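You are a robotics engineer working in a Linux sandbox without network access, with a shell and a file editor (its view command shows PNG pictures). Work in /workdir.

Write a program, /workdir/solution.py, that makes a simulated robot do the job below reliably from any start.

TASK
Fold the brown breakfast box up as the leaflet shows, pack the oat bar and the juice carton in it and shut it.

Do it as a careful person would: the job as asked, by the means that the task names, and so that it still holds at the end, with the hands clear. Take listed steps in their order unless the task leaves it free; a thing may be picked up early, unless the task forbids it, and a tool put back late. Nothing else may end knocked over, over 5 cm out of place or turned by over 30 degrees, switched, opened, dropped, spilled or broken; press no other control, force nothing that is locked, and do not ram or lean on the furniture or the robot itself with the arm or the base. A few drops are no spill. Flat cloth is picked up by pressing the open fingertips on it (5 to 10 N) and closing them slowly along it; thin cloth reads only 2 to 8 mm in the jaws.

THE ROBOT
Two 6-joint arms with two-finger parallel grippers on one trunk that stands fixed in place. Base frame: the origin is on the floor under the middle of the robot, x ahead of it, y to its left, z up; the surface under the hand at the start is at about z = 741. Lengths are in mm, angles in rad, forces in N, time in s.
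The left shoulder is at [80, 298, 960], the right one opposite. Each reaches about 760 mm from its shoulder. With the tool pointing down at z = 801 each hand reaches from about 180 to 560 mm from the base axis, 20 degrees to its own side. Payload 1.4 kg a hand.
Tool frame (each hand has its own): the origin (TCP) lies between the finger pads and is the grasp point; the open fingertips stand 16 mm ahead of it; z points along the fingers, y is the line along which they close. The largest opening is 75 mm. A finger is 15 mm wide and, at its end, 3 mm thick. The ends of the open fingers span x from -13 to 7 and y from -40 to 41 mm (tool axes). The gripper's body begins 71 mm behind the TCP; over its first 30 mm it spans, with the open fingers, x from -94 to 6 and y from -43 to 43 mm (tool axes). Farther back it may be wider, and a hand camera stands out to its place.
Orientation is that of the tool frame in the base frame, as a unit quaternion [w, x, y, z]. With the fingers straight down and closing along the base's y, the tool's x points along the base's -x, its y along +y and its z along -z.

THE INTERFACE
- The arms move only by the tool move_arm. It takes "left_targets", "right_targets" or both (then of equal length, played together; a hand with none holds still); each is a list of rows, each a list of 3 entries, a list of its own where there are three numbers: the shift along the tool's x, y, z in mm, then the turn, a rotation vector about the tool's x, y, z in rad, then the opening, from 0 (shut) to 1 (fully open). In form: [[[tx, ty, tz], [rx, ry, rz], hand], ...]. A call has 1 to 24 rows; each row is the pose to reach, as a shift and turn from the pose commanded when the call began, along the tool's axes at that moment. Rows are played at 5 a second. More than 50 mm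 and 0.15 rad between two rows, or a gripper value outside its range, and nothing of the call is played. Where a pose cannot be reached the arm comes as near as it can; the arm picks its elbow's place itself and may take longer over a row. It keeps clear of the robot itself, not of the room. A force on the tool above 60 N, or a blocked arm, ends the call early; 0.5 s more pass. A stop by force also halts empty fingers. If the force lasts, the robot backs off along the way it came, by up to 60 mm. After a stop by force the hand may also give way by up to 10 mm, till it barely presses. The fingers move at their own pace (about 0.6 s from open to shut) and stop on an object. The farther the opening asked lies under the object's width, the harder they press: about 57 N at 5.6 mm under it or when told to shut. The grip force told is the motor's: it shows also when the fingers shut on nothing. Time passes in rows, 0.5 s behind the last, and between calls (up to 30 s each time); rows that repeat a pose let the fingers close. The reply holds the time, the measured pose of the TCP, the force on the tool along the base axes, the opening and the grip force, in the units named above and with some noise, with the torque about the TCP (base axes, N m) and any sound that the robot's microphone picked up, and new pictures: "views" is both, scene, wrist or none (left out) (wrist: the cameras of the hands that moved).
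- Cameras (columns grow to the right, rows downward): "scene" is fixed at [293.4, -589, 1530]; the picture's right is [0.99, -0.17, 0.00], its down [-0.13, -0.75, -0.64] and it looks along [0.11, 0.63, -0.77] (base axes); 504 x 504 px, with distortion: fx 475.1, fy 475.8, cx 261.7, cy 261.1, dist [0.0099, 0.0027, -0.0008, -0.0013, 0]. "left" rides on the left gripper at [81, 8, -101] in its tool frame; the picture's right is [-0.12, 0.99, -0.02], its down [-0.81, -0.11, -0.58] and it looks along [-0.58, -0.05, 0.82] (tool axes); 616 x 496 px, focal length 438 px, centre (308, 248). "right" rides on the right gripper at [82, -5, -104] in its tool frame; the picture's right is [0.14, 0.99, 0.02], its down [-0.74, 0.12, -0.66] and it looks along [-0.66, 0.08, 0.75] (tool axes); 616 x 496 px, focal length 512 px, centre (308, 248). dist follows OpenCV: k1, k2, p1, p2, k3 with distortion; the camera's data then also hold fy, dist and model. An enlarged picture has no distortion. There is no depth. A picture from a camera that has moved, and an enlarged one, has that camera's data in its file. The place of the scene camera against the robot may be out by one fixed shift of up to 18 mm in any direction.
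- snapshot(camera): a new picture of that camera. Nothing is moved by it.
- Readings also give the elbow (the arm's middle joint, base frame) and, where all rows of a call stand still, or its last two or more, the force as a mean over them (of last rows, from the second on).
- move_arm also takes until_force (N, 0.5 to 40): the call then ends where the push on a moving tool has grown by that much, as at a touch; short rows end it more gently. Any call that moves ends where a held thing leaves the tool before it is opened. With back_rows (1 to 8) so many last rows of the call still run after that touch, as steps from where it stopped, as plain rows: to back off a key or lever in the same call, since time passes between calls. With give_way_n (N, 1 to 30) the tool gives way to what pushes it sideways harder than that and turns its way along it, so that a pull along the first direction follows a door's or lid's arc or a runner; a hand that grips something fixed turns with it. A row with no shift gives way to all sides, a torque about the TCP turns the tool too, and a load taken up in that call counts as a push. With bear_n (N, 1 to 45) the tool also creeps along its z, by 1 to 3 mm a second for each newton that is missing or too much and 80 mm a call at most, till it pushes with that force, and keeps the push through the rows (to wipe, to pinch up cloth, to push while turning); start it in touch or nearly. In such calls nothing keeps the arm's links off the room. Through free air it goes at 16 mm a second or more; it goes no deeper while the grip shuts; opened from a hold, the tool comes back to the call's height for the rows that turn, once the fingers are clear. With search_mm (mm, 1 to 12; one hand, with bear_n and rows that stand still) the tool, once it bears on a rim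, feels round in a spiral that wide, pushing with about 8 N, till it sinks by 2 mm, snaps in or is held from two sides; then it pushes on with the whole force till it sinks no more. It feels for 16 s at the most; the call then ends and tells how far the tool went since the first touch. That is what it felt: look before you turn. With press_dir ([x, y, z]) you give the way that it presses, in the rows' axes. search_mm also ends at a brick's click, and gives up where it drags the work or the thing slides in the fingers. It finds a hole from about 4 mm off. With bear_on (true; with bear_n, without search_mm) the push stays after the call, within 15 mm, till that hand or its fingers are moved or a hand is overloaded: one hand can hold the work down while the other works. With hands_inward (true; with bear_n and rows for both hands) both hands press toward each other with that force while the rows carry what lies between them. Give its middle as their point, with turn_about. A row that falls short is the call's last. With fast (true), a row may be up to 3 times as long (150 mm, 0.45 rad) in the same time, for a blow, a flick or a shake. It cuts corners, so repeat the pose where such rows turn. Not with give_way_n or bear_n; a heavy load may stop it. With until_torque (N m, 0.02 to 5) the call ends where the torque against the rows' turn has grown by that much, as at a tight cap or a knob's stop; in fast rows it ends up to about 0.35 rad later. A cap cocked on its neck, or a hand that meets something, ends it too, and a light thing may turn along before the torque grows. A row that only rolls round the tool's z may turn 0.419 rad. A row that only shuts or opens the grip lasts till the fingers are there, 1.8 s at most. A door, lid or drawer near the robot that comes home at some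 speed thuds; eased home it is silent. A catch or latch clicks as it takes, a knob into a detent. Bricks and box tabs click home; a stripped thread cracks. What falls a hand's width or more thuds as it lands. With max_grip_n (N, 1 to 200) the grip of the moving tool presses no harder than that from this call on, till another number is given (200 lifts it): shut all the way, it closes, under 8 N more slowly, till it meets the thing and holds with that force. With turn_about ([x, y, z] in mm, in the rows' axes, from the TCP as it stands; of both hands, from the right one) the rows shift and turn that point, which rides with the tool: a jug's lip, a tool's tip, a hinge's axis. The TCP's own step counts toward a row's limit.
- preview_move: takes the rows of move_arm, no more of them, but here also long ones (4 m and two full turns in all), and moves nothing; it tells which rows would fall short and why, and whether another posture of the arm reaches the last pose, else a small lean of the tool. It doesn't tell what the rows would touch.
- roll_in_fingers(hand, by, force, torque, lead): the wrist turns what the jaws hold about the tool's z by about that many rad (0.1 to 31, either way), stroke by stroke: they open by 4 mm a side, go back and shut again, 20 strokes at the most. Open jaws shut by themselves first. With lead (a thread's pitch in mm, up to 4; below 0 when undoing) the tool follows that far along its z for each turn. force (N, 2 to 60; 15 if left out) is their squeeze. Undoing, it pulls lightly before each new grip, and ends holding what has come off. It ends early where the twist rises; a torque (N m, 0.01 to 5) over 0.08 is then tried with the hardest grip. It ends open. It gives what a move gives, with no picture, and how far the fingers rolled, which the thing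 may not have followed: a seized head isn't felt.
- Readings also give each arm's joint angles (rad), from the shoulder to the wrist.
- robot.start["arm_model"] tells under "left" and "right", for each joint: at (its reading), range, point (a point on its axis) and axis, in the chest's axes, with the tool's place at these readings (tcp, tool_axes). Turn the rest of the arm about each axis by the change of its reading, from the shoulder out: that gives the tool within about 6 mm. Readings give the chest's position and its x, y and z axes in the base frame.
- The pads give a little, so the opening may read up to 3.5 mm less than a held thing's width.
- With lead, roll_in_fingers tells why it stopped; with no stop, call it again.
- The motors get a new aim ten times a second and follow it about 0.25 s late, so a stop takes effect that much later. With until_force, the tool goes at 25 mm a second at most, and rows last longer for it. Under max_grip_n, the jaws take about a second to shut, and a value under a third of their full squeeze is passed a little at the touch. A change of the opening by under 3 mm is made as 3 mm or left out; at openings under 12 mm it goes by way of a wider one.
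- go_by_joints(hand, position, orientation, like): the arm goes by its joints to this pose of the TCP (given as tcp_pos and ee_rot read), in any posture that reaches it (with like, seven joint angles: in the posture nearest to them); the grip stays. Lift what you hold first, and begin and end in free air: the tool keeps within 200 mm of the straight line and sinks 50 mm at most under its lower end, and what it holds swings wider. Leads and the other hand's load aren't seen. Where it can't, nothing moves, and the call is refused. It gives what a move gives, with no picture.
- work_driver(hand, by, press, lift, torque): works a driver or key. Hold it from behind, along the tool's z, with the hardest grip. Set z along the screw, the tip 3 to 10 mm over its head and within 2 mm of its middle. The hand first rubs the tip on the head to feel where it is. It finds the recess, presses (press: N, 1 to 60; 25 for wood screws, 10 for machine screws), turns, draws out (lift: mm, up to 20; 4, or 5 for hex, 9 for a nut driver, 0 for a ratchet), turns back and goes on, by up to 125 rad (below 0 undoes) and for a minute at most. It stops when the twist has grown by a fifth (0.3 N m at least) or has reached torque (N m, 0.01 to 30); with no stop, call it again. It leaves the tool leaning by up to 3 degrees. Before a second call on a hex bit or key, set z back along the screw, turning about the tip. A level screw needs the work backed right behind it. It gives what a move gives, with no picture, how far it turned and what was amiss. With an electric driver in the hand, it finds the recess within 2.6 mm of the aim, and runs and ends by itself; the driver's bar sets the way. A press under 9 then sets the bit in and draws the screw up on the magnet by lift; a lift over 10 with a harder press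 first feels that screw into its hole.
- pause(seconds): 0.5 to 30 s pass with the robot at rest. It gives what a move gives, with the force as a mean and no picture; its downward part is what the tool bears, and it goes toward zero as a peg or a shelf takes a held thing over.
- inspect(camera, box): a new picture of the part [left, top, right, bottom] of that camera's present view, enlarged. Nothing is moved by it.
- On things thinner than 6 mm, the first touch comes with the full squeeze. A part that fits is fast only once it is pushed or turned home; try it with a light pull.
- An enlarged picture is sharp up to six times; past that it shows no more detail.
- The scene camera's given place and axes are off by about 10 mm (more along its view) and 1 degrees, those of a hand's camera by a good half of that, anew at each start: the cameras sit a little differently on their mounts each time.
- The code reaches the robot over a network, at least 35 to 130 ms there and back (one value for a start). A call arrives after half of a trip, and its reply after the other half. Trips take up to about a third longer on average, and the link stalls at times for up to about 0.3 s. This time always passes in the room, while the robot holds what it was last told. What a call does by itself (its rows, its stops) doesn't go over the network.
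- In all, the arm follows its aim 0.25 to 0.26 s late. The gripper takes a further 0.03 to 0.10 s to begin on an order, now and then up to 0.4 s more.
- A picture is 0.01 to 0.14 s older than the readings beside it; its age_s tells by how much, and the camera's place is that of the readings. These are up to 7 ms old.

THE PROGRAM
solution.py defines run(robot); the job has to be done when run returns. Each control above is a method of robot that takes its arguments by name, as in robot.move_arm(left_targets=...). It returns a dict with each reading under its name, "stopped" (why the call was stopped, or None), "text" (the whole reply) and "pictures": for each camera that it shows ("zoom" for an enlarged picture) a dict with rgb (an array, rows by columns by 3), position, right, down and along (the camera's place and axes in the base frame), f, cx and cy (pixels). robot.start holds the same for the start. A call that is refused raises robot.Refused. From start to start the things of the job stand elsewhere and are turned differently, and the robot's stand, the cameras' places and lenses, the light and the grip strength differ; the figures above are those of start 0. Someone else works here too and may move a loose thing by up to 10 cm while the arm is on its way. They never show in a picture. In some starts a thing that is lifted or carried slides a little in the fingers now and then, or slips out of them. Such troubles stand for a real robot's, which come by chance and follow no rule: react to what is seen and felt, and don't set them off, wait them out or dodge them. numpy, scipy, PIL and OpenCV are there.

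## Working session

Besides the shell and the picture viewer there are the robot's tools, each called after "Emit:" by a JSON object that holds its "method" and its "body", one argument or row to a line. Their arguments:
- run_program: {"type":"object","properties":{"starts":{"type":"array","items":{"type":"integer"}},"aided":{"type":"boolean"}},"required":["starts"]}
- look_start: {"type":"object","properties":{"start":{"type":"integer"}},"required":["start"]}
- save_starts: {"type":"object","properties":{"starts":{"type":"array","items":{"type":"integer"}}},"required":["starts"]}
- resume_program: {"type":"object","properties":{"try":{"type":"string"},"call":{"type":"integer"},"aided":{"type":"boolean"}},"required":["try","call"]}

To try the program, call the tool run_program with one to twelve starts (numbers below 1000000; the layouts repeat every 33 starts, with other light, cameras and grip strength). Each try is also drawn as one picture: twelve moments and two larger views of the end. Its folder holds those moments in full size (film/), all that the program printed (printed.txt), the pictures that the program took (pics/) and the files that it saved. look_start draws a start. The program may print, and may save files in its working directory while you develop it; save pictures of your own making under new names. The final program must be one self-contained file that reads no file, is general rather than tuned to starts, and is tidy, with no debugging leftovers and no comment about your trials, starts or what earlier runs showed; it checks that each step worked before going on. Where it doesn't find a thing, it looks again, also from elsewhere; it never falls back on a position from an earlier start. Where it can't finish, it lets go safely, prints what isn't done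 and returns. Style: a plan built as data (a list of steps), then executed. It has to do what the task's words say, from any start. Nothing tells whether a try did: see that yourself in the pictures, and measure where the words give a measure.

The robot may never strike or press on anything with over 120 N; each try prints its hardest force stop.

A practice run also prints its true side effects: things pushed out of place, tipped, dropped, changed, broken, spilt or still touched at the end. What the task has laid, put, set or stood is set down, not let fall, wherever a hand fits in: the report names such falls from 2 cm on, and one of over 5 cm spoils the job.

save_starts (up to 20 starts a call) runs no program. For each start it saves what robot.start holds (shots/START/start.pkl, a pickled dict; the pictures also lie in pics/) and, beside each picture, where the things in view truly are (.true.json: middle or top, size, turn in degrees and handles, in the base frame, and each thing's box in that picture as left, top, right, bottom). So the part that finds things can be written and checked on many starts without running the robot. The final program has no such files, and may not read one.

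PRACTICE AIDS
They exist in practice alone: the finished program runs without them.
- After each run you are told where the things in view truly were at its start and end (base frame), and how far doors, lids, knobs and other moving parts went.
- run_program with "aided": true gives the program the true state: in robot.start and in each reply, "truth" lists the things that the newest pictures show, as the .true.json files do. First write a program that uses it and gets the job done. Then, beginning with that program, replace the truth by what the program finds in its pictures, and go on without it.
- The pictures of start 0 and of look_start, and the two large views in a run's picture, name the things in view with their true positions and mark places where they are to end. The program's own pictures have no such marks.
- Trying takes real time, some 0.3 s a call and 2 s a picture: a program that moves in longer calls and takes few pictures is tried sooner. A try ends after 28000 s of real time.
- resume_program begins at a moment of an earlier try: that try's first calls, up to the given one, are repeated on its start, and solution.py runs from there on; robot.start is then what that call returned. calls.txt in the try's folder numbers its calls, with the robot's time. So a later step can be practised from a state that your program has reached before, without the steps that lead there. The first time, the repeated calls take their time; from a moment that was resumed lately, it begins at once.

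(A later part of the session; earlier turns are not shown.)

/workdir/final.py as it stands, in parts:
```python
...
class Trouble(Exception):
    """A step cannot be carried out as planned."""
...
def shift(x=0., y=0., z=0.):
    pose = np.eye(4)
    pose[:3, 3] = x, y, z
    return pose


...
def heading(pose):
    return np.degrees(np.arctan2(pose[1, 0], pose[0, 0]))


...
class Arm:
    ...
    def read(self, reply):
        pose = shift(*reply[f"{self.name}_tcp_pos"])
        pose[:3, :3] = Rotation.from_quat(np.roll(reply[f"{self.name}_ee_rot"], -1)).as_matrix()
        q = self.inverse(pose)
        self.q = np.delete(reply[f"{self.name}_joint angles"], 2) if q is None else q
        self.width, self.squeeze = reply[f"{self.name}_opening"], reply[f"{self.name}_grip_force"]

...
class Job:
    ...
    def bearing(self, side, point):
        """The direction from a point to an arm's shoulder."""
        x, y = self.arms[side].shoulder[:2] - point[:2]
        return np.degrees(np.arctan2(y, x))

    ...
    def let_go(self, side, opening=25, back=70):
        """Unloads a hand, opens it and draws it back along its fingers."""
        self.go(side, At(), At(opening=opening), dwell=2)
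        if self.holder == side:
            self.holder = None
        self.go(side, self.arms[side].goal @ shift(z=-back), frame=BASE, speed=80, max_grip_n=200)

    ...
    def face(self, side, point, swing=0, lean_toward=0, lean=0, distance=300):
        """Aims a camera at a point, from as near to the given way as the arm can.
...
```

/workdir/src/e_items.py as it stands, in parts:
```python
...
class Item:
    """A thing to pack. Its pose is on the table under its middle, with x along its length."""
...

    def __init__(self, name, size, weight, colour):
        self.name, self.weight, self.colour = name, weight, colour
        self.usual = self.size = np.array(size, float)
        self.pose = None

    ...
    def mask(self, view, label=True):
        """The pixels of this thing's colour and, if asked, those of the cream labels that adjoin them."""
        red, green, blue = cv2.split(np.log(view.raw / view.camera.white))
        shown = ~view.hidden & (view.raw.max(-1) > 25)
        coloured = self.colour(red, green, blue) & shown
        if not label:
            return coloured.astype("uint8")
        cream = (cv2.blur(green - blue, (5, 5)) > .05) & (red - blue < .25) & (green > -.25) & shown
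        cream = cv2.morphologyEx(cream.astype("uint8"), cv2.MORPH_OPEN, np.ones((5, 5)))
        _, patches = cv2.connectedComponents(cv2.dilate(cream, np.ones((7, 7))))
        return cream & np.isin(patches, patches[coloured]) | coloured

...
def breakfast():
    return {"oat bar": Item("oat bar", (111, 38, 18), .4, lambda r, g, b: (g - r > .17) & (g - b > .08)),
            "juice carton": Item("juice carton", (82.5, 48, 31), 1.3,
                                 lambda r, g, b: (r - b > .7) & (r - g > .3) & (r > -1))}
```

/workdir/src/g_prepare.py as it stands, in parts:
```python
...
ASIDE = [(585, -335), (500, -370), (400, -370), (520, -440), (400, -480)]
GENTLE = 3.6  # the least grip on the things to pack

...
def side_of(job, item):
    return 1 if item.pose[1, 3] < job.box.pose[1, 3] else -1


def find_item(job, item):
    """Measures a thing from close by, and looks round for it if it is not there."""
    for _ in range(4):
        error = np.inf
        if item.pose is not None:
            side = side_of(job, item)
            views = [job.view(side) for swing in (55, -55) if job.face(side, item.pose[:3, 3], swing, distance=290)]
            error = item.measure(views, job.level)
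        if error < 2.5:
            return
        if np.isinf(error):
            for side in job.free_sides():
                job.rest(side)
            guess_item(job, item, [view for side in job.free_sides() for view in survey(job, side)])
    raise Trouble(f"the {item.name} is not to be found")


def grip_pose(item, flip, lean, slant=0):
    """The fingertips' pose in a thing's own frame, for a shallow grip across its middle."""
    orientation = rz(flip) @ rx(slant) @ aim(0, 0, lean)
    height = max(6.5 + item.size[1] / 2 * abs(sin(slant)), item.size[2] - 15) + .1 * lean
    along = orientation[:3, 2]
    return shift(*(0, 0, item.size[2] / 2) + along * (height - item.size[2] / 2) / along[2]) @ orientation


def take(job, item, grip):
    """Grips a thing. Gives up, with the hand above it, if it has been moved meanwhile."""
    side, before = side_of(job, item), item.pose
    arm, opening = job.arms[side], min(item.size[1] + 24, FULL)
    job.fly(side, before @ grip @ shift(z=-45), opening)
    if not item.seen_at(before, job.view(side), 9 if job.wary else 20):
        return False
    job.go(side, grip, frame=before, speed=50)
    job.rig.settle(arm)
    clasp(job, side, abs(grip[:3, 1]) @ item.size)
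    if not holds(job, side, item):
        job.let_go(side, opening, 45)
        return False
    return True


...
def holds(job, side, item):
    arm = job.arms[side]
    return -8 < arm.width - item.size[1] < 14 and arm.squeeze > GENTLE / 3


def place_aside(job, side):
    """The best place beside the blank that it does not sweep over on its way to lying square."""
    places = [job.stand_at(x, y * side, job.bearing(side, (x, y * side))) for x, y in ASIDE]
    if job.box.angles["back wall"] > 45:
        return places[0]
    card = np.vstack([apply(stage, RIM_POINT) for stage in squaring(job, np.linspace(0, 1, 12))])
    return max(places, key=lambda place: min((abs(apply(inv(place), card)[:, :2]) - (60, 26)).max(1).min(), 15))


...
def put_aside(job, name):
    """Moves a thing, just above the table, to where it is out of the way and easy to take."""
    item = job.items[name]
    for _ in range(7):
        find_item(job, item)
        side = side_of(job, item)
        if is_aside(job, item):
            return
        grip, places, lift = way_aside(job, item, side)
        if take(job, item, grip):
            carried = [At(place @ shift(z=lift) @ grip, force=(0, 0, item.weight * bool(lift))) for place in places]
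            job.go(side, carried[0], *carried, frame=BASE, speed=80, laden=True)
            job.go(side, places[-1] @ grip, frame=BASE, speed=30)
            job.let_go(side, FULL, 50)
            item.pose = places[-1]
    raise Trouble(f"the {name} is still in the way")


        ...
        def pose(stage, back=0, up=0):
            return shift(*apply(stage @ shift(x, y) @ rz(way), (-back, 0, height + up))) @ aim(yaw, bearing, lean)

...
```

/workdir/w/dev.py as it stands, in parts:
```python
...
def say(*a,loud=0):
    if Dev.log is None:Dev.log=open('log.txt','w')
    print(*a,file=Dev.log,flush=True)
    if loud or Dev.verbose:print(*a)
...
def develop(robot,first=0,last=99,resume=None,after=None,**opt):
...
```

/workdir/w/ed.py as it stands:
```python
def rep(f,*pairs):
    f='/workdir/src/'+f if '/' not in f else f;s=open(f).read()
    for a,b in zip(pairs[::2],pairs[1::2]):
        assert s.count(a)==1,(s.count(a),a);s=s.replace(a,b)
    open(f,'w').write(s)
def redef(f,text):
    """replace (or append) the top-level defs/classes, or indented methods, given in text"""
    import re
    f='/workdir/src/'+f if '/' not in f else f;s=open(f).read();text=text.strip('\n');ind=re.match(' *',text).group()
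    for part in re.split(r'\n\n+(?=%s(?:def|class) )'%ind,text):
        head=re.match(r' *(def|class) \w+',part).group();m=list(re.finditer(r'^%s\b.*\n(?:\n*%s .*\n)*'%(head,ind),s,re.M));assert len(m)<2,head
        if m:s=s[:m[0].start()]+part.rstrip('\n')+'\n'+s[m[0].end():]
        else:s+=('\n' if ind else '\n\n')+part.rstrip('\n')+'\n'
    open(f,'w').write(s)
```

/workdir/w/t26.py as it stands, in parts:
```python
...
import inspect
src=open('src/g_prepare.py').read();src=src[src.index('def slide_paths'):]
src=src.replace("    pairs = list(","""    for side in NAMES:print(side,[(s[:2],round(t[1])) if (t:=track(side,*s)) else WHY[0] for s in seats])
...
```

```bash
cd /workdir && cat src/f_job.py && cat w/dev.py | head -150
```

```text
# ----------------------------------------------------------------------------------- the job

ON_TABLE = (8, 8, 1, .3, .3, 2)  # how far a box that stands on the table may be off


class Job:
    """The robot, what it knows of the things, and the moves and looks that the steps are made of."""

    def __init__(self, robot):
        self.rig = Rig(robot)
        self.arms = self.rig.arms
        self.cameras = {side: Camera(arm, robot.start["pictures"][arm.name]) for side, arm in self.arms.items()}
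        self.items = breakfast()
        self.box = None
        self.holder = None  # the side whose hand holds the box
        self.anchor = None  # the pose in which that hand has the box standing on the table
        self.wary = True  # whether a step is begun anew on a mere doubt
        self.level = 755.  # the table is no higher than this, till it has been seen
        self.near, self.far = 300., 640.  # between these the table is known to be there, and free of the leaflet's stand

    def blocks(self):
        table = Block(shift(500, 0, self.level - 50), np.array([400, 900, 50]))
        stand = Block(shift(self.far + 20, 0, self.level) @ ry(20) @ shift(50, 0, 200), np.array([50, 450, 200]))
        things = [item.block() for item in self.items.values() if item.pose is not None]
        return [table, stand] + things + (self.box.blocks() if self.box else [])

    def stand_at(self, x, y, angle):
        return shift(x, y, self.level) @ rz(angle)

    def bearing(self, side, point):
        """The direction from a point to an arm's shoulder."""
        x, y = self.arms[side].shoulder[:2] - point[:2]
        return np.degrees(np.arctan2(y, x))

    def fly(self, side, pose, opening=None):
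        self.rig.travel(self.arms[side], pose, self.blocks(), opening)

    def reach(self, side, pose, opening=None):
        """Goes through free air to a pose in the box frame."""
        self.fly(side, self.box.pose @ pose, opening)

    def approach(self, side, pose, opening):
        """The same for a box that no hand holds. Makes sure that it has not been moved meanwhile."""
        self.reach(side, pose, opening)
        if self.wary and Cover([self.view(side)], self.level).shows_moved(self.box):
            raise Trouble("the box is no longer where it was")

    def rest(self, side):
        self.fly(side, shift(290, -390 * side, 950) @ aim(180), FULL)

    def go(self, side, *path, **options):
        """Goes straight through waypoints in the box frame."""
        self.together({side: path}, **options)

    def together(self, paths, frame=None, **options):
        frame = self.box.pose if frame is None else frame
        self.rig.move({self.arms[side]: path for side, path in paths.items()}, frame, **options)

    def miss(self, side):
        """Where a hand is, from its goal, along the box's axes."""
        arm = self.arms[side]
        return (arm.tip() - arm.goal)[:3, 3] @ self.box.pose[:3, :3]

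    def pinch(self, *sides):
        """Shuts the fingers on card."""
        self.together({side: [At(opening=0)] for side in sides}, dwell=3, max_grip_n=200)
        self.check_pinch(*sides)

    def check_pinch(self, *sides):
        for side in sides:
            if self.arms[side].width < 1.3:
                raise Trouble(f"the {NAMES[side]} hand does not hold the card")

    def let_go(self, side, opening=25, back=70):
        """Unloads a hand, opens it and draws it back along its fingers."""
        self.go(side, At(), At(opening=opening), dwell=2)
        if self.holder == side:
            self.holder = None
        self.go(side, self.arms[side].goal @ shift(z=-back), frame=BASE, speed=80, max_grip_n=200)

    def let_crease_set(self, seconds):
        """Keeps a crease bent for a while, so that it springs back less."""
        self.rig.call("pause", seconds=seconds)

    def held(self):
        """The holding hand's pose in the box frame."""
        return inv(self.box.pose) @ self.anchor

    def keeping(self, push):
        """The waypoint in which the holding hand presses the box down, as if on the middle of its floor."""
        return At(self.held(), None, -push * Z, -.09 * push * self.holder * Y)

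    def reseat(self):
        """Loosens the holding hand for a moment, so that a box that has slid in it stands flat again."""
        side, arm = self.holder, self.arms[self.holder]
        self.go(side, At(self.held(), force=-2 * Z), At(), At(), At(opening=arm.width + 13), speed=40, dwell=2)
        self.rig.settle(arm)
        self.pinch(side)
        self.go(side, At(force=-2 * Z))

    def view(self, side):
        name = NAMES[side]
        picture = self.rig.call("snapshot", camera=name)["pictures"][name]
        return View(self.cameras[side], picture, self.arms[-side])

    def face(self, side, point, swing=0, lean_toward=0, lean=0, distance=300):
        """Aims a camera at a point, from as near to the given way as the arm can.

        The swing and the lean's direction count from the bearing of the shoulder.
        """
        arm, bearing = self.arms[side], self.bearing(side, point)
        router = Router(arm, self.arms[-side], self.blocks(), FULL)
        for ease, more in ((1, 0), (.85, 0), (.85, 10), (.6, 10), (.6, -15), (.4, 20), (0, 25), (0, 40)):
            orientation = aim(bearing + side * swing * ease, bearing + side * lean_toward * ease, lean + more)
            pose = self.cameras[side].tip_to_see(point, orientation, distance)
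            q = arm.solve(pose)
            if q is not None and q[1] > -.4 and .45 < q[2] < 2.8 and router.gaps(q[None]).min() > 25:
                self.fly(side, pose, FULL)
                return True
        return False

    def look(self, side, point, creases=None, loose=ON_TABLE, **ways):
        """Finds the box anew, aiming a camera at a point of it. `creases` tells how far each may be off."""
        return self.refit(self.views_of(side, point, **ways), creases, loose)

    def refit(self, views, creases=None, loose=ON_TABLE):
        """Fits the box as it is believed to be, and tries other angles for the creases that are in doubt."""
        def merit(fit):
            surprise = sum(abs(fit.box.angles[name] - self.box.angles[name]) / spread for name, spread in creases.items())
            sunk = max(0, self.level - 5 - min(block.pose[2, 3] for block in fit.box.blocks()))
            return cover.score(fit.box) + .15 * fit.agrees.sum() - .3 * (~fit.agrees).sum() - surprise - 20 * sunk

        creases, cover = creases or {}, Cover(views, self.level)
        fit = Fit(self.box, views, loose, creases)
        if fit.support() < .6:
            fit = max(fit, Fit(cover.search(self.box), views, loose, creases), key=merit)
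        for name, spread in creases.items():
            if spread > 3 and (fit.support(name) < .8 or fit.doubt(name) > 3):
                starts = [Box(fit.box.pose, {**fit.box.angles, name: self.box.angles[name] + step * spread})
                          for step in (-4.5, -3, -1.5, 1.5, 3, 4.5)]
                fit = max(fit, *(Fit(start, views, loose, creases) for start in starts), key=merit)
        return self.adopt(fit)

    def adopt(self, fit):
        if fit.support() < .5:
            raise Trouble("the box does not look as expected")
        self.box.pose = fit.box.pose
        self.box.angles.update(fit.box.angles)
        return fit

    def free_sides(self):
        return [side for side in NAMES if side != self.holder]

    def free_hands(self, keep=None):
        """Takes the hands, but for the one to keep, off whatever they touch."""
        for side, arm in self.arms.items():
            arm.halt()
            if side == keep and 1.3 < arm.width < 11:
                self.go(side, At(opening=0, force=-Z))
            elif self.box and arm.goal[2, 3] < self.level + 280:
                for back in (60, 25, 0):
                    with suppress(Trouble):
                        self.let_go(side, min(arm.width + 14, FULL), back)
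                        break

    def recover(self, creases):
        """Gets ready to try a step again: frees the hands and sees how the box and some creases stand."""
        self.free_hands(self.holder)
        for side in self.free_sides():
            self.rest(side)
        if self.holder:
            self.reseat()
        if self.box:
            middles = [block.pose[:3, 3] for name, block in zip(PANELS, Box(BASE, self.box.angles).blocks()) if name in creases]
            views = [view for side in self.free_sides()
                     for view in self.views_of(side, np.mean([(40 * side, 0, 40), *middles], 0))]
            self.refit(views, dict.fromkeys(creases, 15), (15, 15, 1, .5, .5, 5))

    def views_of(self, side, point, ways=((0, 0, 15), (55, 20, 15))):
        """Views of a point of the box from several ways."""
        return [self.view(side) for way in ways if self.face(side, apply(self.box.pose, point), *way)] or [self.view(side)]
# development harness: state persistence, truth comparison, montage
exec(open('/workdir/w/hd.py').read());import os,traceback
short=lambda n:''.join(w[0] for w in n.split()) if n not in('flap','lid') else n
class Dev:n=0;truth={};ims=[];fits=[];W=None;log=None;verbose=0;job=None;fresh=set()
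def say(*a,loud=0):
    if Dev.log is None:Dev.log=open('log.txt','w')
    print(*a,file=Dev.log,flush=True)
    if loud or Dev.verbose:print(*a)
_call=Rig.call
def call(s,control,**kw):
    r=_call(s,control,**kw);Dev.n+=1
    t=[l for l in r['text'].split('\n') if l and not l.startswith(('left_','right_','chest','time_s','taken')) and 'joints allow' not in l and 'cy of its own' not in l]
    if t or r['stopped']:say('   !!',Dev.n,str(t)[:150].replace('; the commanded pose is now the measured one',''))
    if r.get('truth'):
        if control!='snapshot' or Dev.moved:Dev.truth={}
        Dev.truth.update({t['name'].replace('brown breakfast box','').strip().replace('tuck flap','flap').replace('lid wing','wing'):t for t in r['truth']})
    Dev.moved=control!='snapshot'
    return r
Rig.call=call;Dev.moved=1
def true_box():
    T=Dev.truth
    if '' not in T:return None
    t=T[''];Q=[(complex(*p),complex(*T[n]['pivot'][:2])) for n,p in(('front wall',(0,-66.5)),('back wall',(0,66.5)),('left outer wall',(-108.3,0)),('right outer wall',(108.3,0))) if n in T]+[(0,complex(*t['centre'][:2]))]
    a,c=np.array(Q).T;z=((c-c.mean())*np.conj(a-a.mean())).sum()+3300*np.exp(1j*np.radians(t['yaw']));z/=abs(z);o=c.mean()-z*a.mean()
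    return shift(o.real,o.imag,t['centre'][2]-1.5)@rz(np.degrees(np.angle(z)))
def addim(im,label=''):
    im=im[::-1,::-1].copy();cv2.putText(im,f'{Dev.n} {label}',(4,34),0,1.2,(255,255,0),3);Dev.ims.append(im);cv2.imwrite(f'o{Dev.n:03}_{len(Dev.ims):03}.jpg',im[...,::-1])
def flush():
    cv2.imwrite('/workdir/w/m.png',np.zeros((8,8),'uint8'))
    if Dev.ims:
        n=len(Dev.ims)
        for f in('m.png','/workdir/w/m.png'):montage(Dev.ims,2 if n<5 else 3 if n<10 else 4 if n<21 else 5 if n<31 else 6,1100 if n<21 else 1300,f)
def report(box,was=None):
    o='';B=true_box()
    if was is not None:D=inv(was.pose)@box.pose;o+=f'moved {D[:3,3]} {heading(D):.1f} '
    if B is not None and Dev.W is not None:D=inv(Dev.W@B)@box.pose;o+=f"ERR {D[:3,3]} {heading(D):.1f}"+(f" t{Dev.truth['']['tilt']}" if Dev.truth['']['tilt'] else '')
    for n in CREASES:
        t=Dev.truth.get(n,{}).get('now');e=box.angles[n]
        if (t is not None and abs(t-e)>3.5) or (was is not None and abs(e-Dev.last.get(n,0))>4):o+=f" {short(n)}={e:.0f}"+('' if t is None else f'({t:.0f})');Dev.last[n]=e
    return o
Dev.last={}
_adopt=Job.adopt
def adopt(s,fit,*a,**k):
    say(f'   # {Dev.n} {fit.support():.2f}/{fit.agrees.sum()}',report(fit.box,s.box))
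    for v in fit.views:addim(overlay(v,fit.box))
    if Dev.keep:
        V=[copy.deepcopy(v) for v in fit.views]
        for v in V:v.raw=(v.raw-.5).clip(0,255).astype('uint8')
        dump((Dev.n,V,s.box,fit.box,Dev.truth,Dev.W,Dev.args),f'fit{Dev.n:03}.pkl')
    return _adopt(s,fit,*a,**k)
_refit=Job.refit
def refit(s,views,creases=None,loose=ON_TABLE):Dev.args=(creases,loose);return _refit(s,views,creases,loose)
Job.refit=refit;Dev.args=None
Job.adopt=adopt;Dev.keep=1
def peek(job,side,box=True):
    v=job.view(side);say(f'   o {Dev.n}',report(job.box));addim(overlay(v,job.box if box else None))
def angs(job,side,names=None):
    job.rig.call('snapshot',camera=NAMES[side]);n=NAMES[side][0]
    say('    ',*[f"{short(k)}={t['now']}" for k,t in sorted(Dev.truth.items()) if 'now' in t and short(k) in (names or ('bw','fw',n+'ow',n+'wt',n+'iw'))],*([] if true_box() is None else ['box at',(D:=inv(job.box.pose)@Dev.W@true_box())[:3,3],round(heading(D),1)]))
def scene(job,p=(0,0,60),half=100):
    c=job.rig.call('snapshot',camera='scene')['pictures']['scene'];d=apply(job.box.pose,p)-c['position'];z=d@c['along']
    u,v=np.clip(np.array([d@c['right'],d@c['down']])/z*c['f']+(c['cx'],c['cy']),half,504-half)
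    im=job.rig.call('inspect',camera='scene',box=[int(u-half),int(v-half),int(u+half),int(v+half)])['pictures']['zoom']['rgb'];addim(cv2.resize(im[49:-49],(616,496))[::-1,::-1]);say(f'   s {Dev.n}',report(job.box))
_measure=Item.measure
def measure(s,views,level,*a,**k):
    e=_measure(s,views,level,*a,**k);t=Dev.truth.get(s.name);o=''
    if t and Dev.W is not None and s.pose is not None:o=f"ERR {(s.block().pose[:3,3]-apply(Dev.W,t['centre']))} {wrap(heading(s.pose)-heading(Dev.W)-t['yaw']-90*(s.name[0]=='j'),180):.0f} true size {t['size']}"
    say(f'   i {Dev.n} {s.name} {e:.1f}',*([] if s.pose is None else [s.pose[:2,3],round(heading(s.pose)),s.size]),o)
    for v in views[-1:]:
        im=overlay(v,None)
        if s.pose is not None:cv2.polylines(im,[cv2.convexHull(v.project(apply(s.pose,s.CORNERS*s.size))[0].astype('int32'))],1,(255,0,255),2)
        if Dev.items:addim(im)
    return e
Item.measure=measure;Dev.items=1
_tog=Job.together
def together(s,paths,frame=None,**kw):
    _tog(s,paths,frame,**kw);F=inv(s.box.pose if frame is None else frame);o=[]
    for k in paths:
        a=s.arms[k];g,J=a.statics(a.q);fr=a.friction*(FRICTION+LOAD_FRICTION*abs(g));f=np.linalg.lstsq((J[:3]/STIFFNESS/fr).T,(a.command-a.q+a.sag*g/STIFFNESS)/fr-a.motion,rcond=None)[0]
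        o.append(f"{a.name[0]} {(F@a.goal)[:3,3].round().astype(int)} e{(F@a.tip()-F@a.goal)[:3,3]} f{F[:3,:3]@f} w{a.width}"+(f' g{a.squeeze}' if a.width>25 and a.squeeze>1 else '')+(f" rot{np.degrees(rotvec(F@a.tip()@inv(F@a.goal)))}\n     q{a.q} lack{(a.lack()*1e3).round()} lead{((a.command-a.q)*1e3).round()} m{a.motion}\n" if Dev.joints else ''))
    if Dev.moves:say(Dev.n,' | '.join(o))
Job.together=together;Dev.moves=1;Dev.joints=0
class Pk(pickle.Pickler):
    def persistent_id(s,o):
        if isinstance(o,type) and globals().get(o.__name__) is o and o.__name__ in('Job','Rig','Arm','Camera','View','Box','Item','Block','At'):return o.__name__
        if o is Dev.robot:return 'robot'
        if callable(o) and getattr(o,'__name__','')=='<lambda>':return 'lambda'
class Un(pickle.Unpickler):
    def persistent_load(s,k):return Dev.robot if k=='robot' else None if k=='lambda' else globals()[k]
Dev.robot=object()
def dump(o,f):Pk(open(f,'wb')).dump(o)
def undump(f):return Un(open(f,'rb')).load()
def mark(job,name):
    dump((job,Dev.W,Dev.n,Dev.last),f'state_{Dev.n}.pkl');say(f'== {Dev.n}: {name}')
def restore(run,n):
    job,Dev.W,Dev.n,Dev.last=undump(glob.glob(f'/workdir/runs/{run}*/state_{n}.pkl')[0])
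    class R:start=pickle.load(open('/workdir/shots/6/start.pkl','rb'))
    new=Job(R)
    for a,b in [(job,new),(job.rig,new.rig)]+[(job.arms[s],new.arms[s]) for s in NAMES]+[(job.items[k],new.items[k]) for k in job.items]:a.__dict__={**b.__dict__,**a.__dict__}
    for k,i in breakfast().items():
        for a in('colour','weight'):setattr(job.items[k],a,getattr(i,a))
    return job
def logged(f):
    def g(job,*a):
        try:return f(job,*a)
        except Trouble as e:say('RETRY',Dev.n,e,[f'{f.name}:{f.lineno}' for f in traceback.extract_tb(e.__traceback__) if '/src/' in f.filename][:3]);dump((job,Dev.W,Dev.n,Dev.last),f'state_{Dev.n}.pkl');raise
    return g
def develop(robot,first=0,last=99,resume=None,after=None,**opt):
    Dev.robot=robot
    for k,v in opt.items():setattr(Dev,k,v)
    job=restore(*resume) if resume else Job(robot);Dev.job=job;t=time.time()
    if 'before' in opt:opt['before'](job)
    try:
        for i,step in list(enumerate(PLAN))[first:last]:
            mark(job,f'{i} {step.title}');carry_out(job,step._replace(action=logged(step.action)))
            if i==0:
                T=[k for k in robot.start.get('truth',[]) if k['name'].startswith('brown')];Dev.truth={t['name'][20:]:t for t in T};B=true_box()
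                if B is None:job.face(1,job.box.pose[:3,3]);job.view(1);B=true_box();job.rest(1)
                if B is not None:Dev.W=job.box.pose@inv(B)
                say('box',job.box.pose[:3,3],round(heading(job.box.pose)),'far',round(job.far))
                for a in job.arms.values():say(a.errors,a.friction,a.sag*100)
        mark(job,'end')
        if after:after(job);mark(job,'end2')
        say(f'done {time.time()-t:.0f}s',loud=1)
    except Trouble as e:say('TROUBLE',Dev.n,e,[f'{f.name}:{f.lineno}' for f in traceback.extract_tb(e.__traceback__) if '/src/' in f.filename][:3],loud=1)
    except Exception:say(traceback.format_exc()[-900:],loud=1)
    dump((job,Dev.W,Dev.n,Dev.last),'state_last.pkl');flush()

def stepwise(lo,hi,see):
    "split the moves of calls lo..hi (counted unsplit) into single waypoints, calling see(job) after each"
    def f(job):
        go=Job.go;c=[0]
        def split(s,side,*path,**kw):
            c[0]+=1
            if not lo<=c[0]<=hi:return go(s,side,*path,**kw)
            for p in path:go(s,side,p,**kw);see(s)
        Job.go=split
    return f
_seen_in=Item.seen_in
_mid=Item.middle_in
def mid(s,box,view):
    p=_mid(s,box,view);t=Dev.truth.get(s.name);say(f'   mid {Dev.n} {s.name[0]}',p,*(['true',apply(inv(box.pose)@Dev.W,t['centre']),round(wrap(t['yaw']+heading(Dev.W)-heading(box.pose),90))] if t else []),'room',(91,51)-s.size[:2]/2)
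    addim(overlay(view[0],box))
    return p
Item.middle_in=mid
def seen_in(s,box,view,*a):
    P=_seen_in(s,box,view,*a);say(f'   in {Dev.n} {s.name[0]} {len(P)}',*([P.min(0)[:2],P.max(0)[:2]] if len(P) else []))
    if Dev.inside:addim(overlay(view,None))
    return P
Item.seen_in=seen_in;Dev.inside=0
```

```bash
cd /workdir && RUN=195_start86 w/lg '== .*: 2 ' 'xxxx' | grep -E ' g[0-9]|==|RETRY|TROUB| i [0-9]|\[58|\[5[0-9][0-9] -3|!!' | cut -c1-140 | head -90; for d in runs/195_start*; do echo $d $(grep -E ' g[0-9]' $d/log.txt | sed 's/.* w/w/' | tr '\n' ' '); done; grep -n "width\|opening\|squeeze" src/c_arm.py
```

```text
== 116: 2 put the juice carton aside
 i 121 juice carton 0.9 [441.7 -287. ] 158 [85.3 49.7 30.8] ERR [1.5 -0.8 -0.1] 0 true size [51.0, 88.0, 31.0]
151 r [421 15 17] e[-0.4 0.2 1.2] f[0.1 0. -0.3] w51.0 g4.2
152 r [584 -335 767] e[6.8 -0.3 6.3] f[-0.8 0.2 1.2] w50.3
153 r [584 -335 749] e[-1.3 0.5 -0.2] f[0. 0. 0.6] w50.3
155 r [572 -334 797] e[2.5 0.1 1.8] f[-0.1 -0.1 -0.8] w75.0
 i 159 juice carton 9.0 [445.2 -293.3] -10 [81.8 47.6 30.9] ERR [6.1 -8. -0. ] 11 true size [51.0, 88.0, 31.0]
 i 165 juice carton 1.1 [441.7 -287.1] -21 [85. 49.5 30.9] ERR [2.6 -1.8 -0.1] 0 true size [51.0, 88.0, 31.0]
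180 r [421 15 17] e[-0.3 0.1 -0.3] f[-0. 0.3 -1. ] w51.3 g2.4
183 r [421 15 17] e[-0.3 0.1 -0.3] f[-0. 0.3 -1. ] w51.0 g4.8
184 r [584 -335 767] e[7.3 -1.5 6.6] f[-0.5 0.2 -0.2] w50.3
185 r [584 -335 749] e[-1.9 -0.2 -0.8] f[0. 0.1 0.9] w50.3
187 r [572 -334 797] e[1.8 -0.3 1.4] f[-0.6 0.1 1.4] w75.0
 i 191 juice carton 9.0 [443.1 -292.4] -11 [81.9 47.7 30.9] ERR [5.9 -7.1 -0. ] 10 true size [51.0, 88.0, 31.0]
 i 197 juice carton 1.0 [438.1 -286.5] 160 [85.6 49.8 30.7] ERR [1. -1.1 -0.1] 0 true size [51.0, 88.0, 31.0]
215 r [420 12 17] e[-0.1 3.6 1.1] f[0. -0.2 -0.6] w51.0 g3.9
216 r [584 -335 767] e[7.6 -0.5 5.5] f[-0.8 0.1 0.7] w50.3
217 r [584 -335 749] e[-0.9 0.7 -0.3] f[0.1 0. 0.2] w50.3
219 r [572 -334 797] e[2.5 -1.2 1.5] f[0.2 0.1 -1.9] w75.0
 i 223 juice carton 9.0 [438.4 -289.3] -10 [81.5 47.4 30.9] ERR [5.3 -5.9 -0. ] 9 true size [51.0, 88.0, 31.0]
 i 229 juice carton 1.0 [433.7 -283.7] -18 [85.4 49.7 30.8] ERR [0.6 -0.3 -0.1] 0 true size [51.0, 88.0, 31.0]
256 r [417 8 17] e[0.8 2. 1.4] f[-0. 0.1 -1.2] w51.0 g3.3
259 r [417 8 17] e[0.7 2. 1.5] f[-0. 0.1 -1.3] w50.8 g5.5
260 r [584 -335 767] e[-0.8 -2.8 -6.4] f[-0.8 0.5 4.8] w50.9 g5.0
261 r [584 -335 749] e[-8.1 -1.7 4.1] f[1.7 0. -2.6] w50.8 g5.6
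263 r [572 -334 797] e[3.4 -1.6 1.7] f[-0.3 0.1 -0.4] w74.8
 i 267 juice carton 0.5 [576.2 -335.7] -4 [85.5 49.7 31.1] ERR [0.6 0.2 0.1] -0 true size [51.0, 88.0, 31.0]
== 267: 3 square the blank
== 297: 4 lay the oat bar ready
 i 302 oat bar 0.5 [496.6 368.3] 9 [111.6 38.2 17.8] ERR [0.4 -0.1 0.4] -0 true size [115.0, 40.0, 17.0]
320 l [-356 169 8] e[0.2 -1.9 -1.4] f[-0. 0.1 0.3] w39.5 g3.0
323 l [-356 169 8] e[0.2 -1.9 -1.4] f[-0. 0.1 0.3] w39.4 g5.0
324 l [585 335 758] e[5.2 0.4 2.1] f[0. 0. -1.8] w39.4 g5.5
325 l [585 335 740] e[-2.8 0.9 -0.8] f[0.2 -0.1 0.5] w39.4 g5.1
 i 331 oat bar 0.4 [585.4 337.1] 4 [111. 38. 17.9] ERR [0.8 -0.1 0.4] 0 true size [115.0, 40.0, 17.0]
== 331: 5 lay the juice carton ready
 i 335 juice carton 0.5 [575.8 -335.9] -4 [85.4 49.7 31.1] ERR [0.1 -0.1 0.1] -0 true size [51.0, 88.0, 31.0]
== 335: 6 raise the back wall
347 r [142 96 4] e[1. -1.6 1. ] f[-6. 0.1 -0.6] w50.5 g2.7
== 367: 7 hold the back wall upright
== 374: 8 raise the front wall
== 387: 9 crease the front wall
== 398: 10 fold the right back ear in
== 411: 11 fold the right front ear in
== 424: 12 roll the right side wall over its ears
431 r [85 15 52] e[0.6 0.1 -1.5] f[-0.7 -0.7 -2.7] w61.0 g1.5
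432 r [92 15 32] e[3.3 0.5 -0. ] f[-1.8 0. -2.6] w34.4 g1.3
 !! 434 ['stopped in row 12 (right hand): the held thing left the tool']
 !! 440 ['heard: click, click']
== 447: 13 take the box by its right wall
== 463: 14 fold the left back ear in
== 475: 15 fold the left front ear in
== 487: 16 roll the left side wall over its ears
495 l [-92 15 32] e[-0.1 -1.9 0.2] f[0.9 -0.3 -1.5] w35.5 g1.8
 !! 498 ['stopped in row 12 (left hand): the held thing left the tool']
 !! 503 ['heard: click, click']
== 510: 17 pack the oat bar
 i 524 oat bar 0.4 [584.9 337.3] 4 [110.8 37.9 17.8] ERR [0.3 0. 0.4] 0 true size [115.0, 40.0, 17.0]
551 l [-327 298 9] e[-2.4 -4.9 -2.1] f[0.1 -0. 1.7] w39.5 g3.0
554 l [-327 298 9] e[-2.4 -4.9 -2.1] f[0.1 -0. 1.7] w39.4 g5.1
556 l [-250 -15 38] e[-1. -2. -0.5] f[-0. 0.2 1. ] w39.4 g5.3
558 l [-30 20 33] e[-3.2 0.2 -3.7] f[0.5 0. 0.3] w39.4 g5.0
561 l [-30 20 16] e[-2.7 -1.7 -1.4] f[0.2 0.1 -0. ] w39.4 g5.2
== 569: 18 push the oat bar to the back
== 581: 19 pack the juice carton
 i 602 juice carton 0.5 [576.1 -336.1] -4 [85.4 49.7 31.2] ERR [0.4 -0.2 0.1] -0 true size [51.0, 88.0, 31.0]
614 r [323 306 17] e[0.1 2.7 1.6] f[-0.1 -0.1 -0.4] w51.1 g3.1
617 r [323 306 17] e[0.1 2.7 1.6] f[-0.1 -0.1 -0.4] w50.9 g4.6
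RETRY 619 the juice carton has slipped ['pack:59', 'carry:26']
 i 644 juice carton 9.0 [519.7 -294.4] 11 [83. 48.3 30.9] ERR [1.5 2.1 -0.1] -1 true size [51.0, 88.0, 31.0]
 i 650 juice carton 1.3 [519.9 -297.3] 12 [84.9 49.4 31.1] ERR [1.7 -0.8 0. ] 0 true size [51.0, 88.0, 31.0]
674 r [319 232 17] e[0.2 -0.7 0.8] f[-0.1 -0. 0.1] w51.3 g1.7
677 r [319 232 17] e[0. -0.6 0.6] f[-0.1 0.1 -0.4] w51.0 g4.0
678 r [584 -335 767] e[7.1 -1.1 6.5] f[-0.7 0.2 0.8] w50.3
679 r [584 -335 749] e[-2.6 -0. -1. ] f[0.1 0.1 1. ] w50.3
681 r [572 -334 798] e[2.2 -0.1 1.7] f[-0.3 0.1 0.2] w75.0
 i 685 juice carton 1.1 [517.4 -297.4] 11 [85.5 49.7 31.2] ERR [1.2 0.1 0.1] -1 true size [51.0, 88.0, 31.0]
709 r [320 230 17] e[-1.1 0.7 0.5] f[0.1 0. -0.3] w51.4 g1.5
712 r [320 230 17] e[-1.1 0.7 0.5] f[0.1 0. -0.3] w51.1 g4.1
713 r [584 -335 767] e[8.2 -2.3 6.5] f[-1.1 0.3 1.5] w50.4
714 r [584 -335 749] e[-4.7 -0.5 -2.1] f[-0.1 0.1 2.6] w50.4
716 r [572 -334 798] e[2.8 -1.1 1.8] f[-0.4 0.2 0.2] w75.0
 i 720 juice carton 1.1 [512.5 -296.3] 10 [85.5 49.7 31.2] ERR [0.3 0.2 0.1] -1 true size [51.0, 88.0, 31.0]
744 r [321 225 17] e[-0.3 0.8 0.1] f[0.1 -0.2 0.6] w51.4 g2.2
747 r [321 225 17] e[-0.2 0.8 0. ] f[0. -0.3 0.6] w51.1 g4.0
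748 r [584 -335 767] e[5.2 -1. 5.8] f[-0.5 0.1 0.8] w50.4
749 r [584 -335 749] e[-0.6 -0.7 0.2] f[0.2 0. -0.4] w50.4
751 r [572 -334 798] e[2.2 -0.5 1.1] f[-0.2 0. -0.1] w75.0
 i 755 juice carton 0.9 [508.1 -297.2] 9 [85.6 49.8 31.3] ERR [0.9 0.4 0.1] -1 true size [51.0, 88.0, 31.0]
779 r [324 222 17] e[3. -5. -5.1] f[-0.3 -0.1 2.4] w51.1 g4.0
runs/195_start112 w36.0 g4.6 w36.0 g4.7 w36.0 g5.0 w51.2 g1.5 w50.8 g3.2 w50.5 g4.0 w50.5 g3.7 w50.5 g4.2 w50.2 g2.8 w34.6 g4.5 w36.0 g4.7 w36.0 g4.5 w36.0 g4.8 w36.0 g4.9 w51.2 g1.3 w50.8 g3.4 w50.5 g4.2 w50.5 g4.0 w50.5 g4.1 w50.8 g4.4 w0.0 w0.0 w0.0 w0.0 w0.0 w0.0 w0.0 w0.0 w0.0 w0.0
runs/195_start149 w41.1 g1.1 w41.0 g4.8 w41.0 g4.5 w41.0 g4.7 w51.5 g2.7 w51.4 g5.0 w51.4 g5.0 w51.4 g4.4 w50.4 g3.0 w34.2 g2.1 w61.3 g1.2 w36.2 g2.1 w41.0 g5.1 w41.0 g5.1 w41.0 g5.2 w41.0 g5.4 w51.5 g1.6 w51.4 g5.0 w51.4 g4.5 w51.4 g4.4 w51.5 g6.2 w0.0 w0.0 w0.0 w0.0 w0.0 w0.0
runs/195_start53 w39.6 g2.9 w39.3 g5.5 w39.3 g5.6 w39.3 g5.6 w51.3 g1.5 w50.6 g3.5 w50.6 g4.3 w50.6 g4.8 w50.6 g4.7 w39.6 g3.1 w39.3 g6.1 w39.3 g5.6 w39.3 g5.9 w50.4 g3.0 w36.1 g1.5 w39.6 g2.6 w39.3 g5.7 w39.3 g5.1 w39.3 g5.5 w39.3 g5.2 w51.1 g1.5 w50.6 g3.6 w50.6 g4.5 w50.6 g4.8 w50.6 g4.4 w50.6 g5.1 w0.0 w0.0 w0.0 w0.0 w0.0 w0.0 w0.0 w0.0 w0.0 w0.0
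runs/195_start60 w40.5 g1.9 w40.2 g4.9 w40.2 g4.2 w40.2 g5.0 w50.4 g2.1 w50.1 g3.8 w50.1 g3.8 w50.1 g3.2 w50.7 g2.9 w37.2 g1.6 w40.2 g2.1 w40.2 g4.9 w40.2 g5.9 w40.2 g5.0 w40.2 g4.8 w50.4 g2.0 w50.1 g4.3 w50.1 g3.3 w50.1 g3.9 w50.1 g3.6 w0.0 w0.0 w0.0 w0.0 w0.0 w0.0 w0.0 w0.0 w0.0 w0.0
runs/195_start61 w38.6 g3.7 w38.6 g3.6 w38.8 g4.5 w46.4 g2.1 w46.2 g5.3 w46.2 g5.0 w46.2 g4.7 w50.2 g3.0 w68.0 g1.2 w35.7 g1.1 w38.8 g1.1 w38.6 g4.6 w38.6 g4.1 w38.6 g4.6 w38.8 g4.4 w46.4 g1.5 w46.2 g5.6 w46.2 g5.1 w46.2 g4.5 w46.2 g5.1 w0.0 w0.0 w0.0 w0.0 w0.0 w0.0 w0.0 w0.0 w0.0 w0.0 w0.0
runs/195_start62 w39.3 g1.6 w39.1 g5.3 w39.1 g5.1 w39.1 g5.0 w50.5 g2.6 w50.4 g4.6 w50.4 g5.0 w50.4 g4.5 w39.1 g3.5 w39.1 g5.8 w39.1 g5.9 w39.1 g5.8 w50.5 g3.3 w68.2 g1.6 w34.2 g2.8 w39.1 g3.9 w39.1 g3.8 w39.1 g4.0 w39.1 g4.4 w50.4 g1.3 w50.2 g5.2 w50.2 g4.5 w50.2 g4.7 w50.2 g4.5 w0.0 w0.0 w0.0 w0.0 w0.0 w0.0 w0.0 w0.0 w0.0 w0.0 w0.0 w0.0 w0.0 w0.0
runs/195_start63 w39.8 g3.8 w39.8 g4.3 w39.8 g4.4 w49.1 g1.4 w49.0 g3.8 w49.0 g4.0 w49.0 g3.7 w48.8 g3.6 w48.8 g4.5 w48.8 g4.8 w48.8 g4.6 w50.6 g2.5 w68.2 g1.5 w34.6 g3.5 w68.0 g1.2 w39.8 g4.3 w39.8 g3.8 w39.8 g4.3 w39.8 g4.1 w49.0 g3.0 w48.8 g4.5 w48.8 g5.2 w48.8 g5.2 w48.8 g4.4 w0.0 w0.0 w0.0 w0.0 w0.0 w0.0 w0.0 w0.0 w0.0
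runs/195_start65 w37.8 g3.8 w37.8 g3.7 w37.8 g3.5
runs/195_start86 w39.5 g3.1 w39.4 g5.9 w39.4 g5.4 w39.5 g4.9 w51.0 g4.2 w51.3 g2.4 w51.0 g4.8 w51.0 g3.9 w51.0 g3.3 w50.8 g5.5 w50.9 g5.0 w50.8 g5.6 w39.5 g3.0 w39.4 g5.0 w39.4 g5.5 w39.4 g5.1 w50.5 g2.7 w61.0 g1.5 w34.4 g1.3 w35.5 g1.8 w39.5 g3.0 w39.4 g5.1 w39.4 g5.3 w39.4 g5.0 w39.4 g5.2 w51.1 g3.1 w50.9 g4.6 w51.3 g1.7 w51.0 g4.0 w51.4 g1.5 w51.1 g4.1 w51.4 g2.2 w51.1 g4.0 w51.1 g4.0 w51.1 g3.0 w51.0 g4.2 w51.3 g2.0 w51.0 g4.5 w51.3 g1.7 w51.0 g3.9 w51.0 g4.0 w51.3 g2.0 w51.0 g3.9 w51.0 g4.1 w51.3 g1.5 w50.9 g3.6 w50.8 g5.7 w50.8 g4.9 w50.8 g5.2 w51.1 g1.8 w50.9 g4.5
runs/195_start87 w39.2 g3.3 w35.2 g2.6 w35.2 g5.1 w35.2 g4.6 w35.2 g4.9 w45.2 g1.2 w44.8 g2.8 w44.4 g4.5 w44.4 g4.2 w44.4 g3.8 w50.4 g2.4 w68.0 g1.9 w35.2 g1.2 w34.6 g1.2 w35.2 g2.3 w35.2 g5.6 w35.2 g4.9 w35.2 g5.3 w35.2 g5.2 w45.2 g1.3 w44.6 g3.0 w44.2 g3.9 w44.2 g4.1 w44.2 g3.7 w44.2 g4.1 w0.0 w0.0 w0.0 w0.0 w0.0 w0.0 w0.0 w0.0 w0.0 w0.0 w0.0 w0.0
runs/195_start88 w34.9 g4.1 w34.9 g4.6 w34.9 g4.8 w51.3 g1.9 w51.0 g3.4 w50.9 g4.5 w50.9 g4.2 w50.9 g4.3 w51.1 g2.6 w50.9 g3.6 w50.7 g4.2 w50.7 g5.0 w50.7 g4.7 w50.5 g3.4 w34.6 g1.5 w34.6 g2.3 w35.1 g3.1 w34.9 g5.0 w34.9 g4.9 w34.9 g5.0 w34.9 g4.7 w51.3 g1.1 w50.9 g3.4 w50.9 g4.4 w50.7 g4.6 w50.9 g3.8 w50.9 g4.1 w0.0 w0.0 w0.0 w0.0 w0.0 w0.0 w0.0 w0.0 w0.0 w0.0 w0.0 w0.0
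runs/195_start89 w38.5 g2.3 w38.3 g4.5 w38.3 g4.6 w38.3 g4.5 w48.6 g2.3 w48.4 g3.6 w48.2 g4.1 w48.2 g4.1 w48.2 g4.2 w50.6 g2.9 w34.8 g2.9 w38.5 g1.9 w38.3 g4.4 w38.3 g3.5 w38.3 g4.6 w38.3 g4.8 w48.8 g2.1 w48.4 g3.1 w48.4 g4.5 w48.2 g3.7 w48.2 g4.0 w48.4 g4.3 w0.0 w0.0 w0.0 w0.0 w0.0 w0.0 w0.0 w0.0 w0.0 w0.0 w0.0 w0.0
47:        self.goal, self.opening = self.tip(), FULL
65:        self.width, self.squeeze = reply[f"{self.name}_opening"], reply[f"{self.name}_grip_force"]
168:    def balls(self, q, opening):
170:        local[:, 1] += BALLS[:, 5] * opening / 2
178:    def __init__(self, arm, other, blocks, opening):
179:        self.arm, self.opening = arm, opening
180:        self.other = other.balls(other.q, other.opening)
186:        balls, radii = self.arm.balls(q, self.opening), BALLS[:, 4]
228:# A waypoint: the fingertips' pose, the opening, and the force and moment (N m) to exert there.
229:# A pose or an opening that is left out stays as it is.
230:At = namedtuple("At", "pose opening force moment", defaults=(None, None, (0, 0, 0), (0, 0, 0)))
253:        """Sends {arm: [(joint command, opening), ...]} to the robot. `laden` tells that a thing is carried.
262:                moves = [(start @ arm.tool(q), opening) for q, opening in steps[:24]]
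263:                targets[f"{arm.name}_targets"] = [[move[:3, 3].tolist(), rotvec(move).tolist(), opening / FULL]
264:                                                  for move, opening in moves]
272:            rows = {arm: rows.get(arm, [(arm.command, arm.opening)] * count)[first:] for arm in self.arms.values()}
274:            lost = any(f"{arm.name} hand" in reason and steps[0][1] == 0 and not 1.3 < arm.width < 11
317:            rows[arm] += [(q, arm.opening) for q in np.linspace(last[arm], commands[arm], count + 1)[1:]]
329:                arm.opening = arm.opening if point.opening is None else float(point.opening)
352:    def travel(self, arm, tip, blocks, opening=None):
357:        opening = arm.opening if opening is None else float(opening)
358:        router = Router(arm, self.arms[-arm.side], blocks, max(opening, arm.opening))
362:        rows, arm.opening, arm.goal, arm.trim = {arm: []}, opening, tip, np.zeros(6)
```

```bash
cd /workdir && cat > w/e1.py <<'EOF'
exec(open('w/ed.py').read())
rep('e_items.py',
'''    def __init__(self, name, size, weight, colour):
        self.name, self.weight, self.colour = name, weight, colour
''','''    def __init__(self, name, size, weight, squeezes, colour):
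        self.name, self.weight, self.colour = name, weight, colour
        self.squeeze, self.hardest_squeeze = squeezes
''',
'''        cream = cv2.morphologyEx(cream.astype("uint8"), cv2.MORPH_OPEN, np.ones((5, 5)))
''','''        # A warm glow on the table is cream too, but no edge parts it from the grey around it.
        even = cv2.morphologyEx(cv2.GaussianBlur(red + green, (0, 0), 1), cv2.MORPH_GRADIENT, np.ones((5, 5))) < .12
        _, areas = cv2.connectedComponents((even & shown).astype("uint8"), connectivity=4)
        table = even & (np.bincount(areas.ravel(), ~cream.ravel()) > 15000)[areas]
        cream = cv2.morphologyEx((cream & ~table).astype("uint8"), cv2.MORPH_OPEN, np.ones((5, 5)))
''',
'''    return {"oat bar": Item("oat bar", (111, 38, 18), .4, lambda r, g, b: (g - r > .17) & (g - b > .08)),
            "juice carton": Item("juice carton", (82.5, 48, 31), 1.3,
''','''    return {"oat bar": Item("oat bar", (111, 38, 18), .4, (3.6, 4.4), lambda r, g, b: (g - r > .17) & (g - b > .08)),
            "juice carton": Item("juice carton", (82.5, 48, 31), 1.3, (4.6, 6.4),
''')
rep('g_prepare.py',
'''GENTLE = 3.6  # the least grip on the things to pack''','''GENTLE = 3.6  # a grip that harms neither of the things to pack''',
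'''    for _ in range(4):
        error = np.inf
''','''    for swings in ((55, -55), (55, -55), (85, -15), (20, -80)):
        error = np.inf
''',
'''for swing in (55, -55) if job.face(side, item.pose''','''for swing in swings if job.face(side, item.pose''',
'''        if error < 2.5:
''','''        if error < (2.5 if job.wary else 4):
''',
'''    clasp(job, side, abs(grip[:3, 1]) @ item.size)
''','''    clasp(job, side, abs(grip[:3, 1]) @ item.size, item.squeeze)
''',
'''            job.go(side, places[-1] @ grip, frame=BASE, speed=30)
            job.let_go(side, FULL, 50)
            item.pose = places[-1]
''','''            item.pose = places[2] if has_slipped(job, side, item) else places[-1]
            job.go(side, places[-1] @ grip, frame=BASE, speed=30)
            job.let_go(side, FULL, 50)
''',
'''def place_aside(job, side):''','''def has_slipped(job, side, item):
    """Whether a carried thing has left the hand. If it has, it is gripped harder from then on."""
    if holds(job, side, item):
        return False
    item.squeeze = min(item.squeeze + 1, item.hardest_squeeze)
    return True


def place_aside(job, side):''')
redef('g_prepare.py','''
def clasp(job, side, width, squeeze):
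    """Closes the jaws on a soft thing till they just reach a squeeze.

    The jaws make no stroke under 3 mm, and one that starts from a light touch can crush a carton, whatever their limit.
    So each stroke starts from clear of the thing, and ends 1 mm narrower than the last: a little more for over 5 N.
    """
    arm = job.arms[side]
    job.go(side, At(opening=width + 4), dwell=3, max_grip_n=GENTLE)
    for _ in range(18):
        if arm.squeeze > squeeze:
            return
        for opening in arm.width + np.array([6, 2, -.1]) - .3 * (squeeze > 5 and arm.squeeze > GENTLE):
            job.go(side, At(opening=min(opening, FULL)), dwell=1, max_grip_n=200)
''')
rep('j_pack.py','''            if not holds(job, side, item):
                raise Trouble(f"the {item.name} has slipped")''','''            if has_slipped(job, side, item):
                raise Trouble(f"the {item.name} has slipped")''')
EOF
python w/e1.py && cat > solution.py <<'EOF'
exec(open('/workdir/w/dev.py').read())
def aft(job):
    item=job.items['juice carton']
    for sq in (5.6,6.4):
        item.squeeze=sq
        find_item(job,item);side=side_of(job,item)
        flip = 180 * (cos(heading(item.pose) - job.bearing(side, item.pose[:3, 3])) < 0)
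        grip=grip_pose(item,flip,20);p=item.pose
        say('SQ',sq)
        if take(job,item,grip):
            job.go(side,At(p@shift(z=15)@grip,force=(0,0,1.3)),frame=BASE,speed=70,dwell=4)
            job.go(side,p@grip,frame=BASE,speed=30);job.let_go(side,FULL,50)
def run(robot):develop(robot,last=3,after=aft)
EOF
```

```text
(no output)
```

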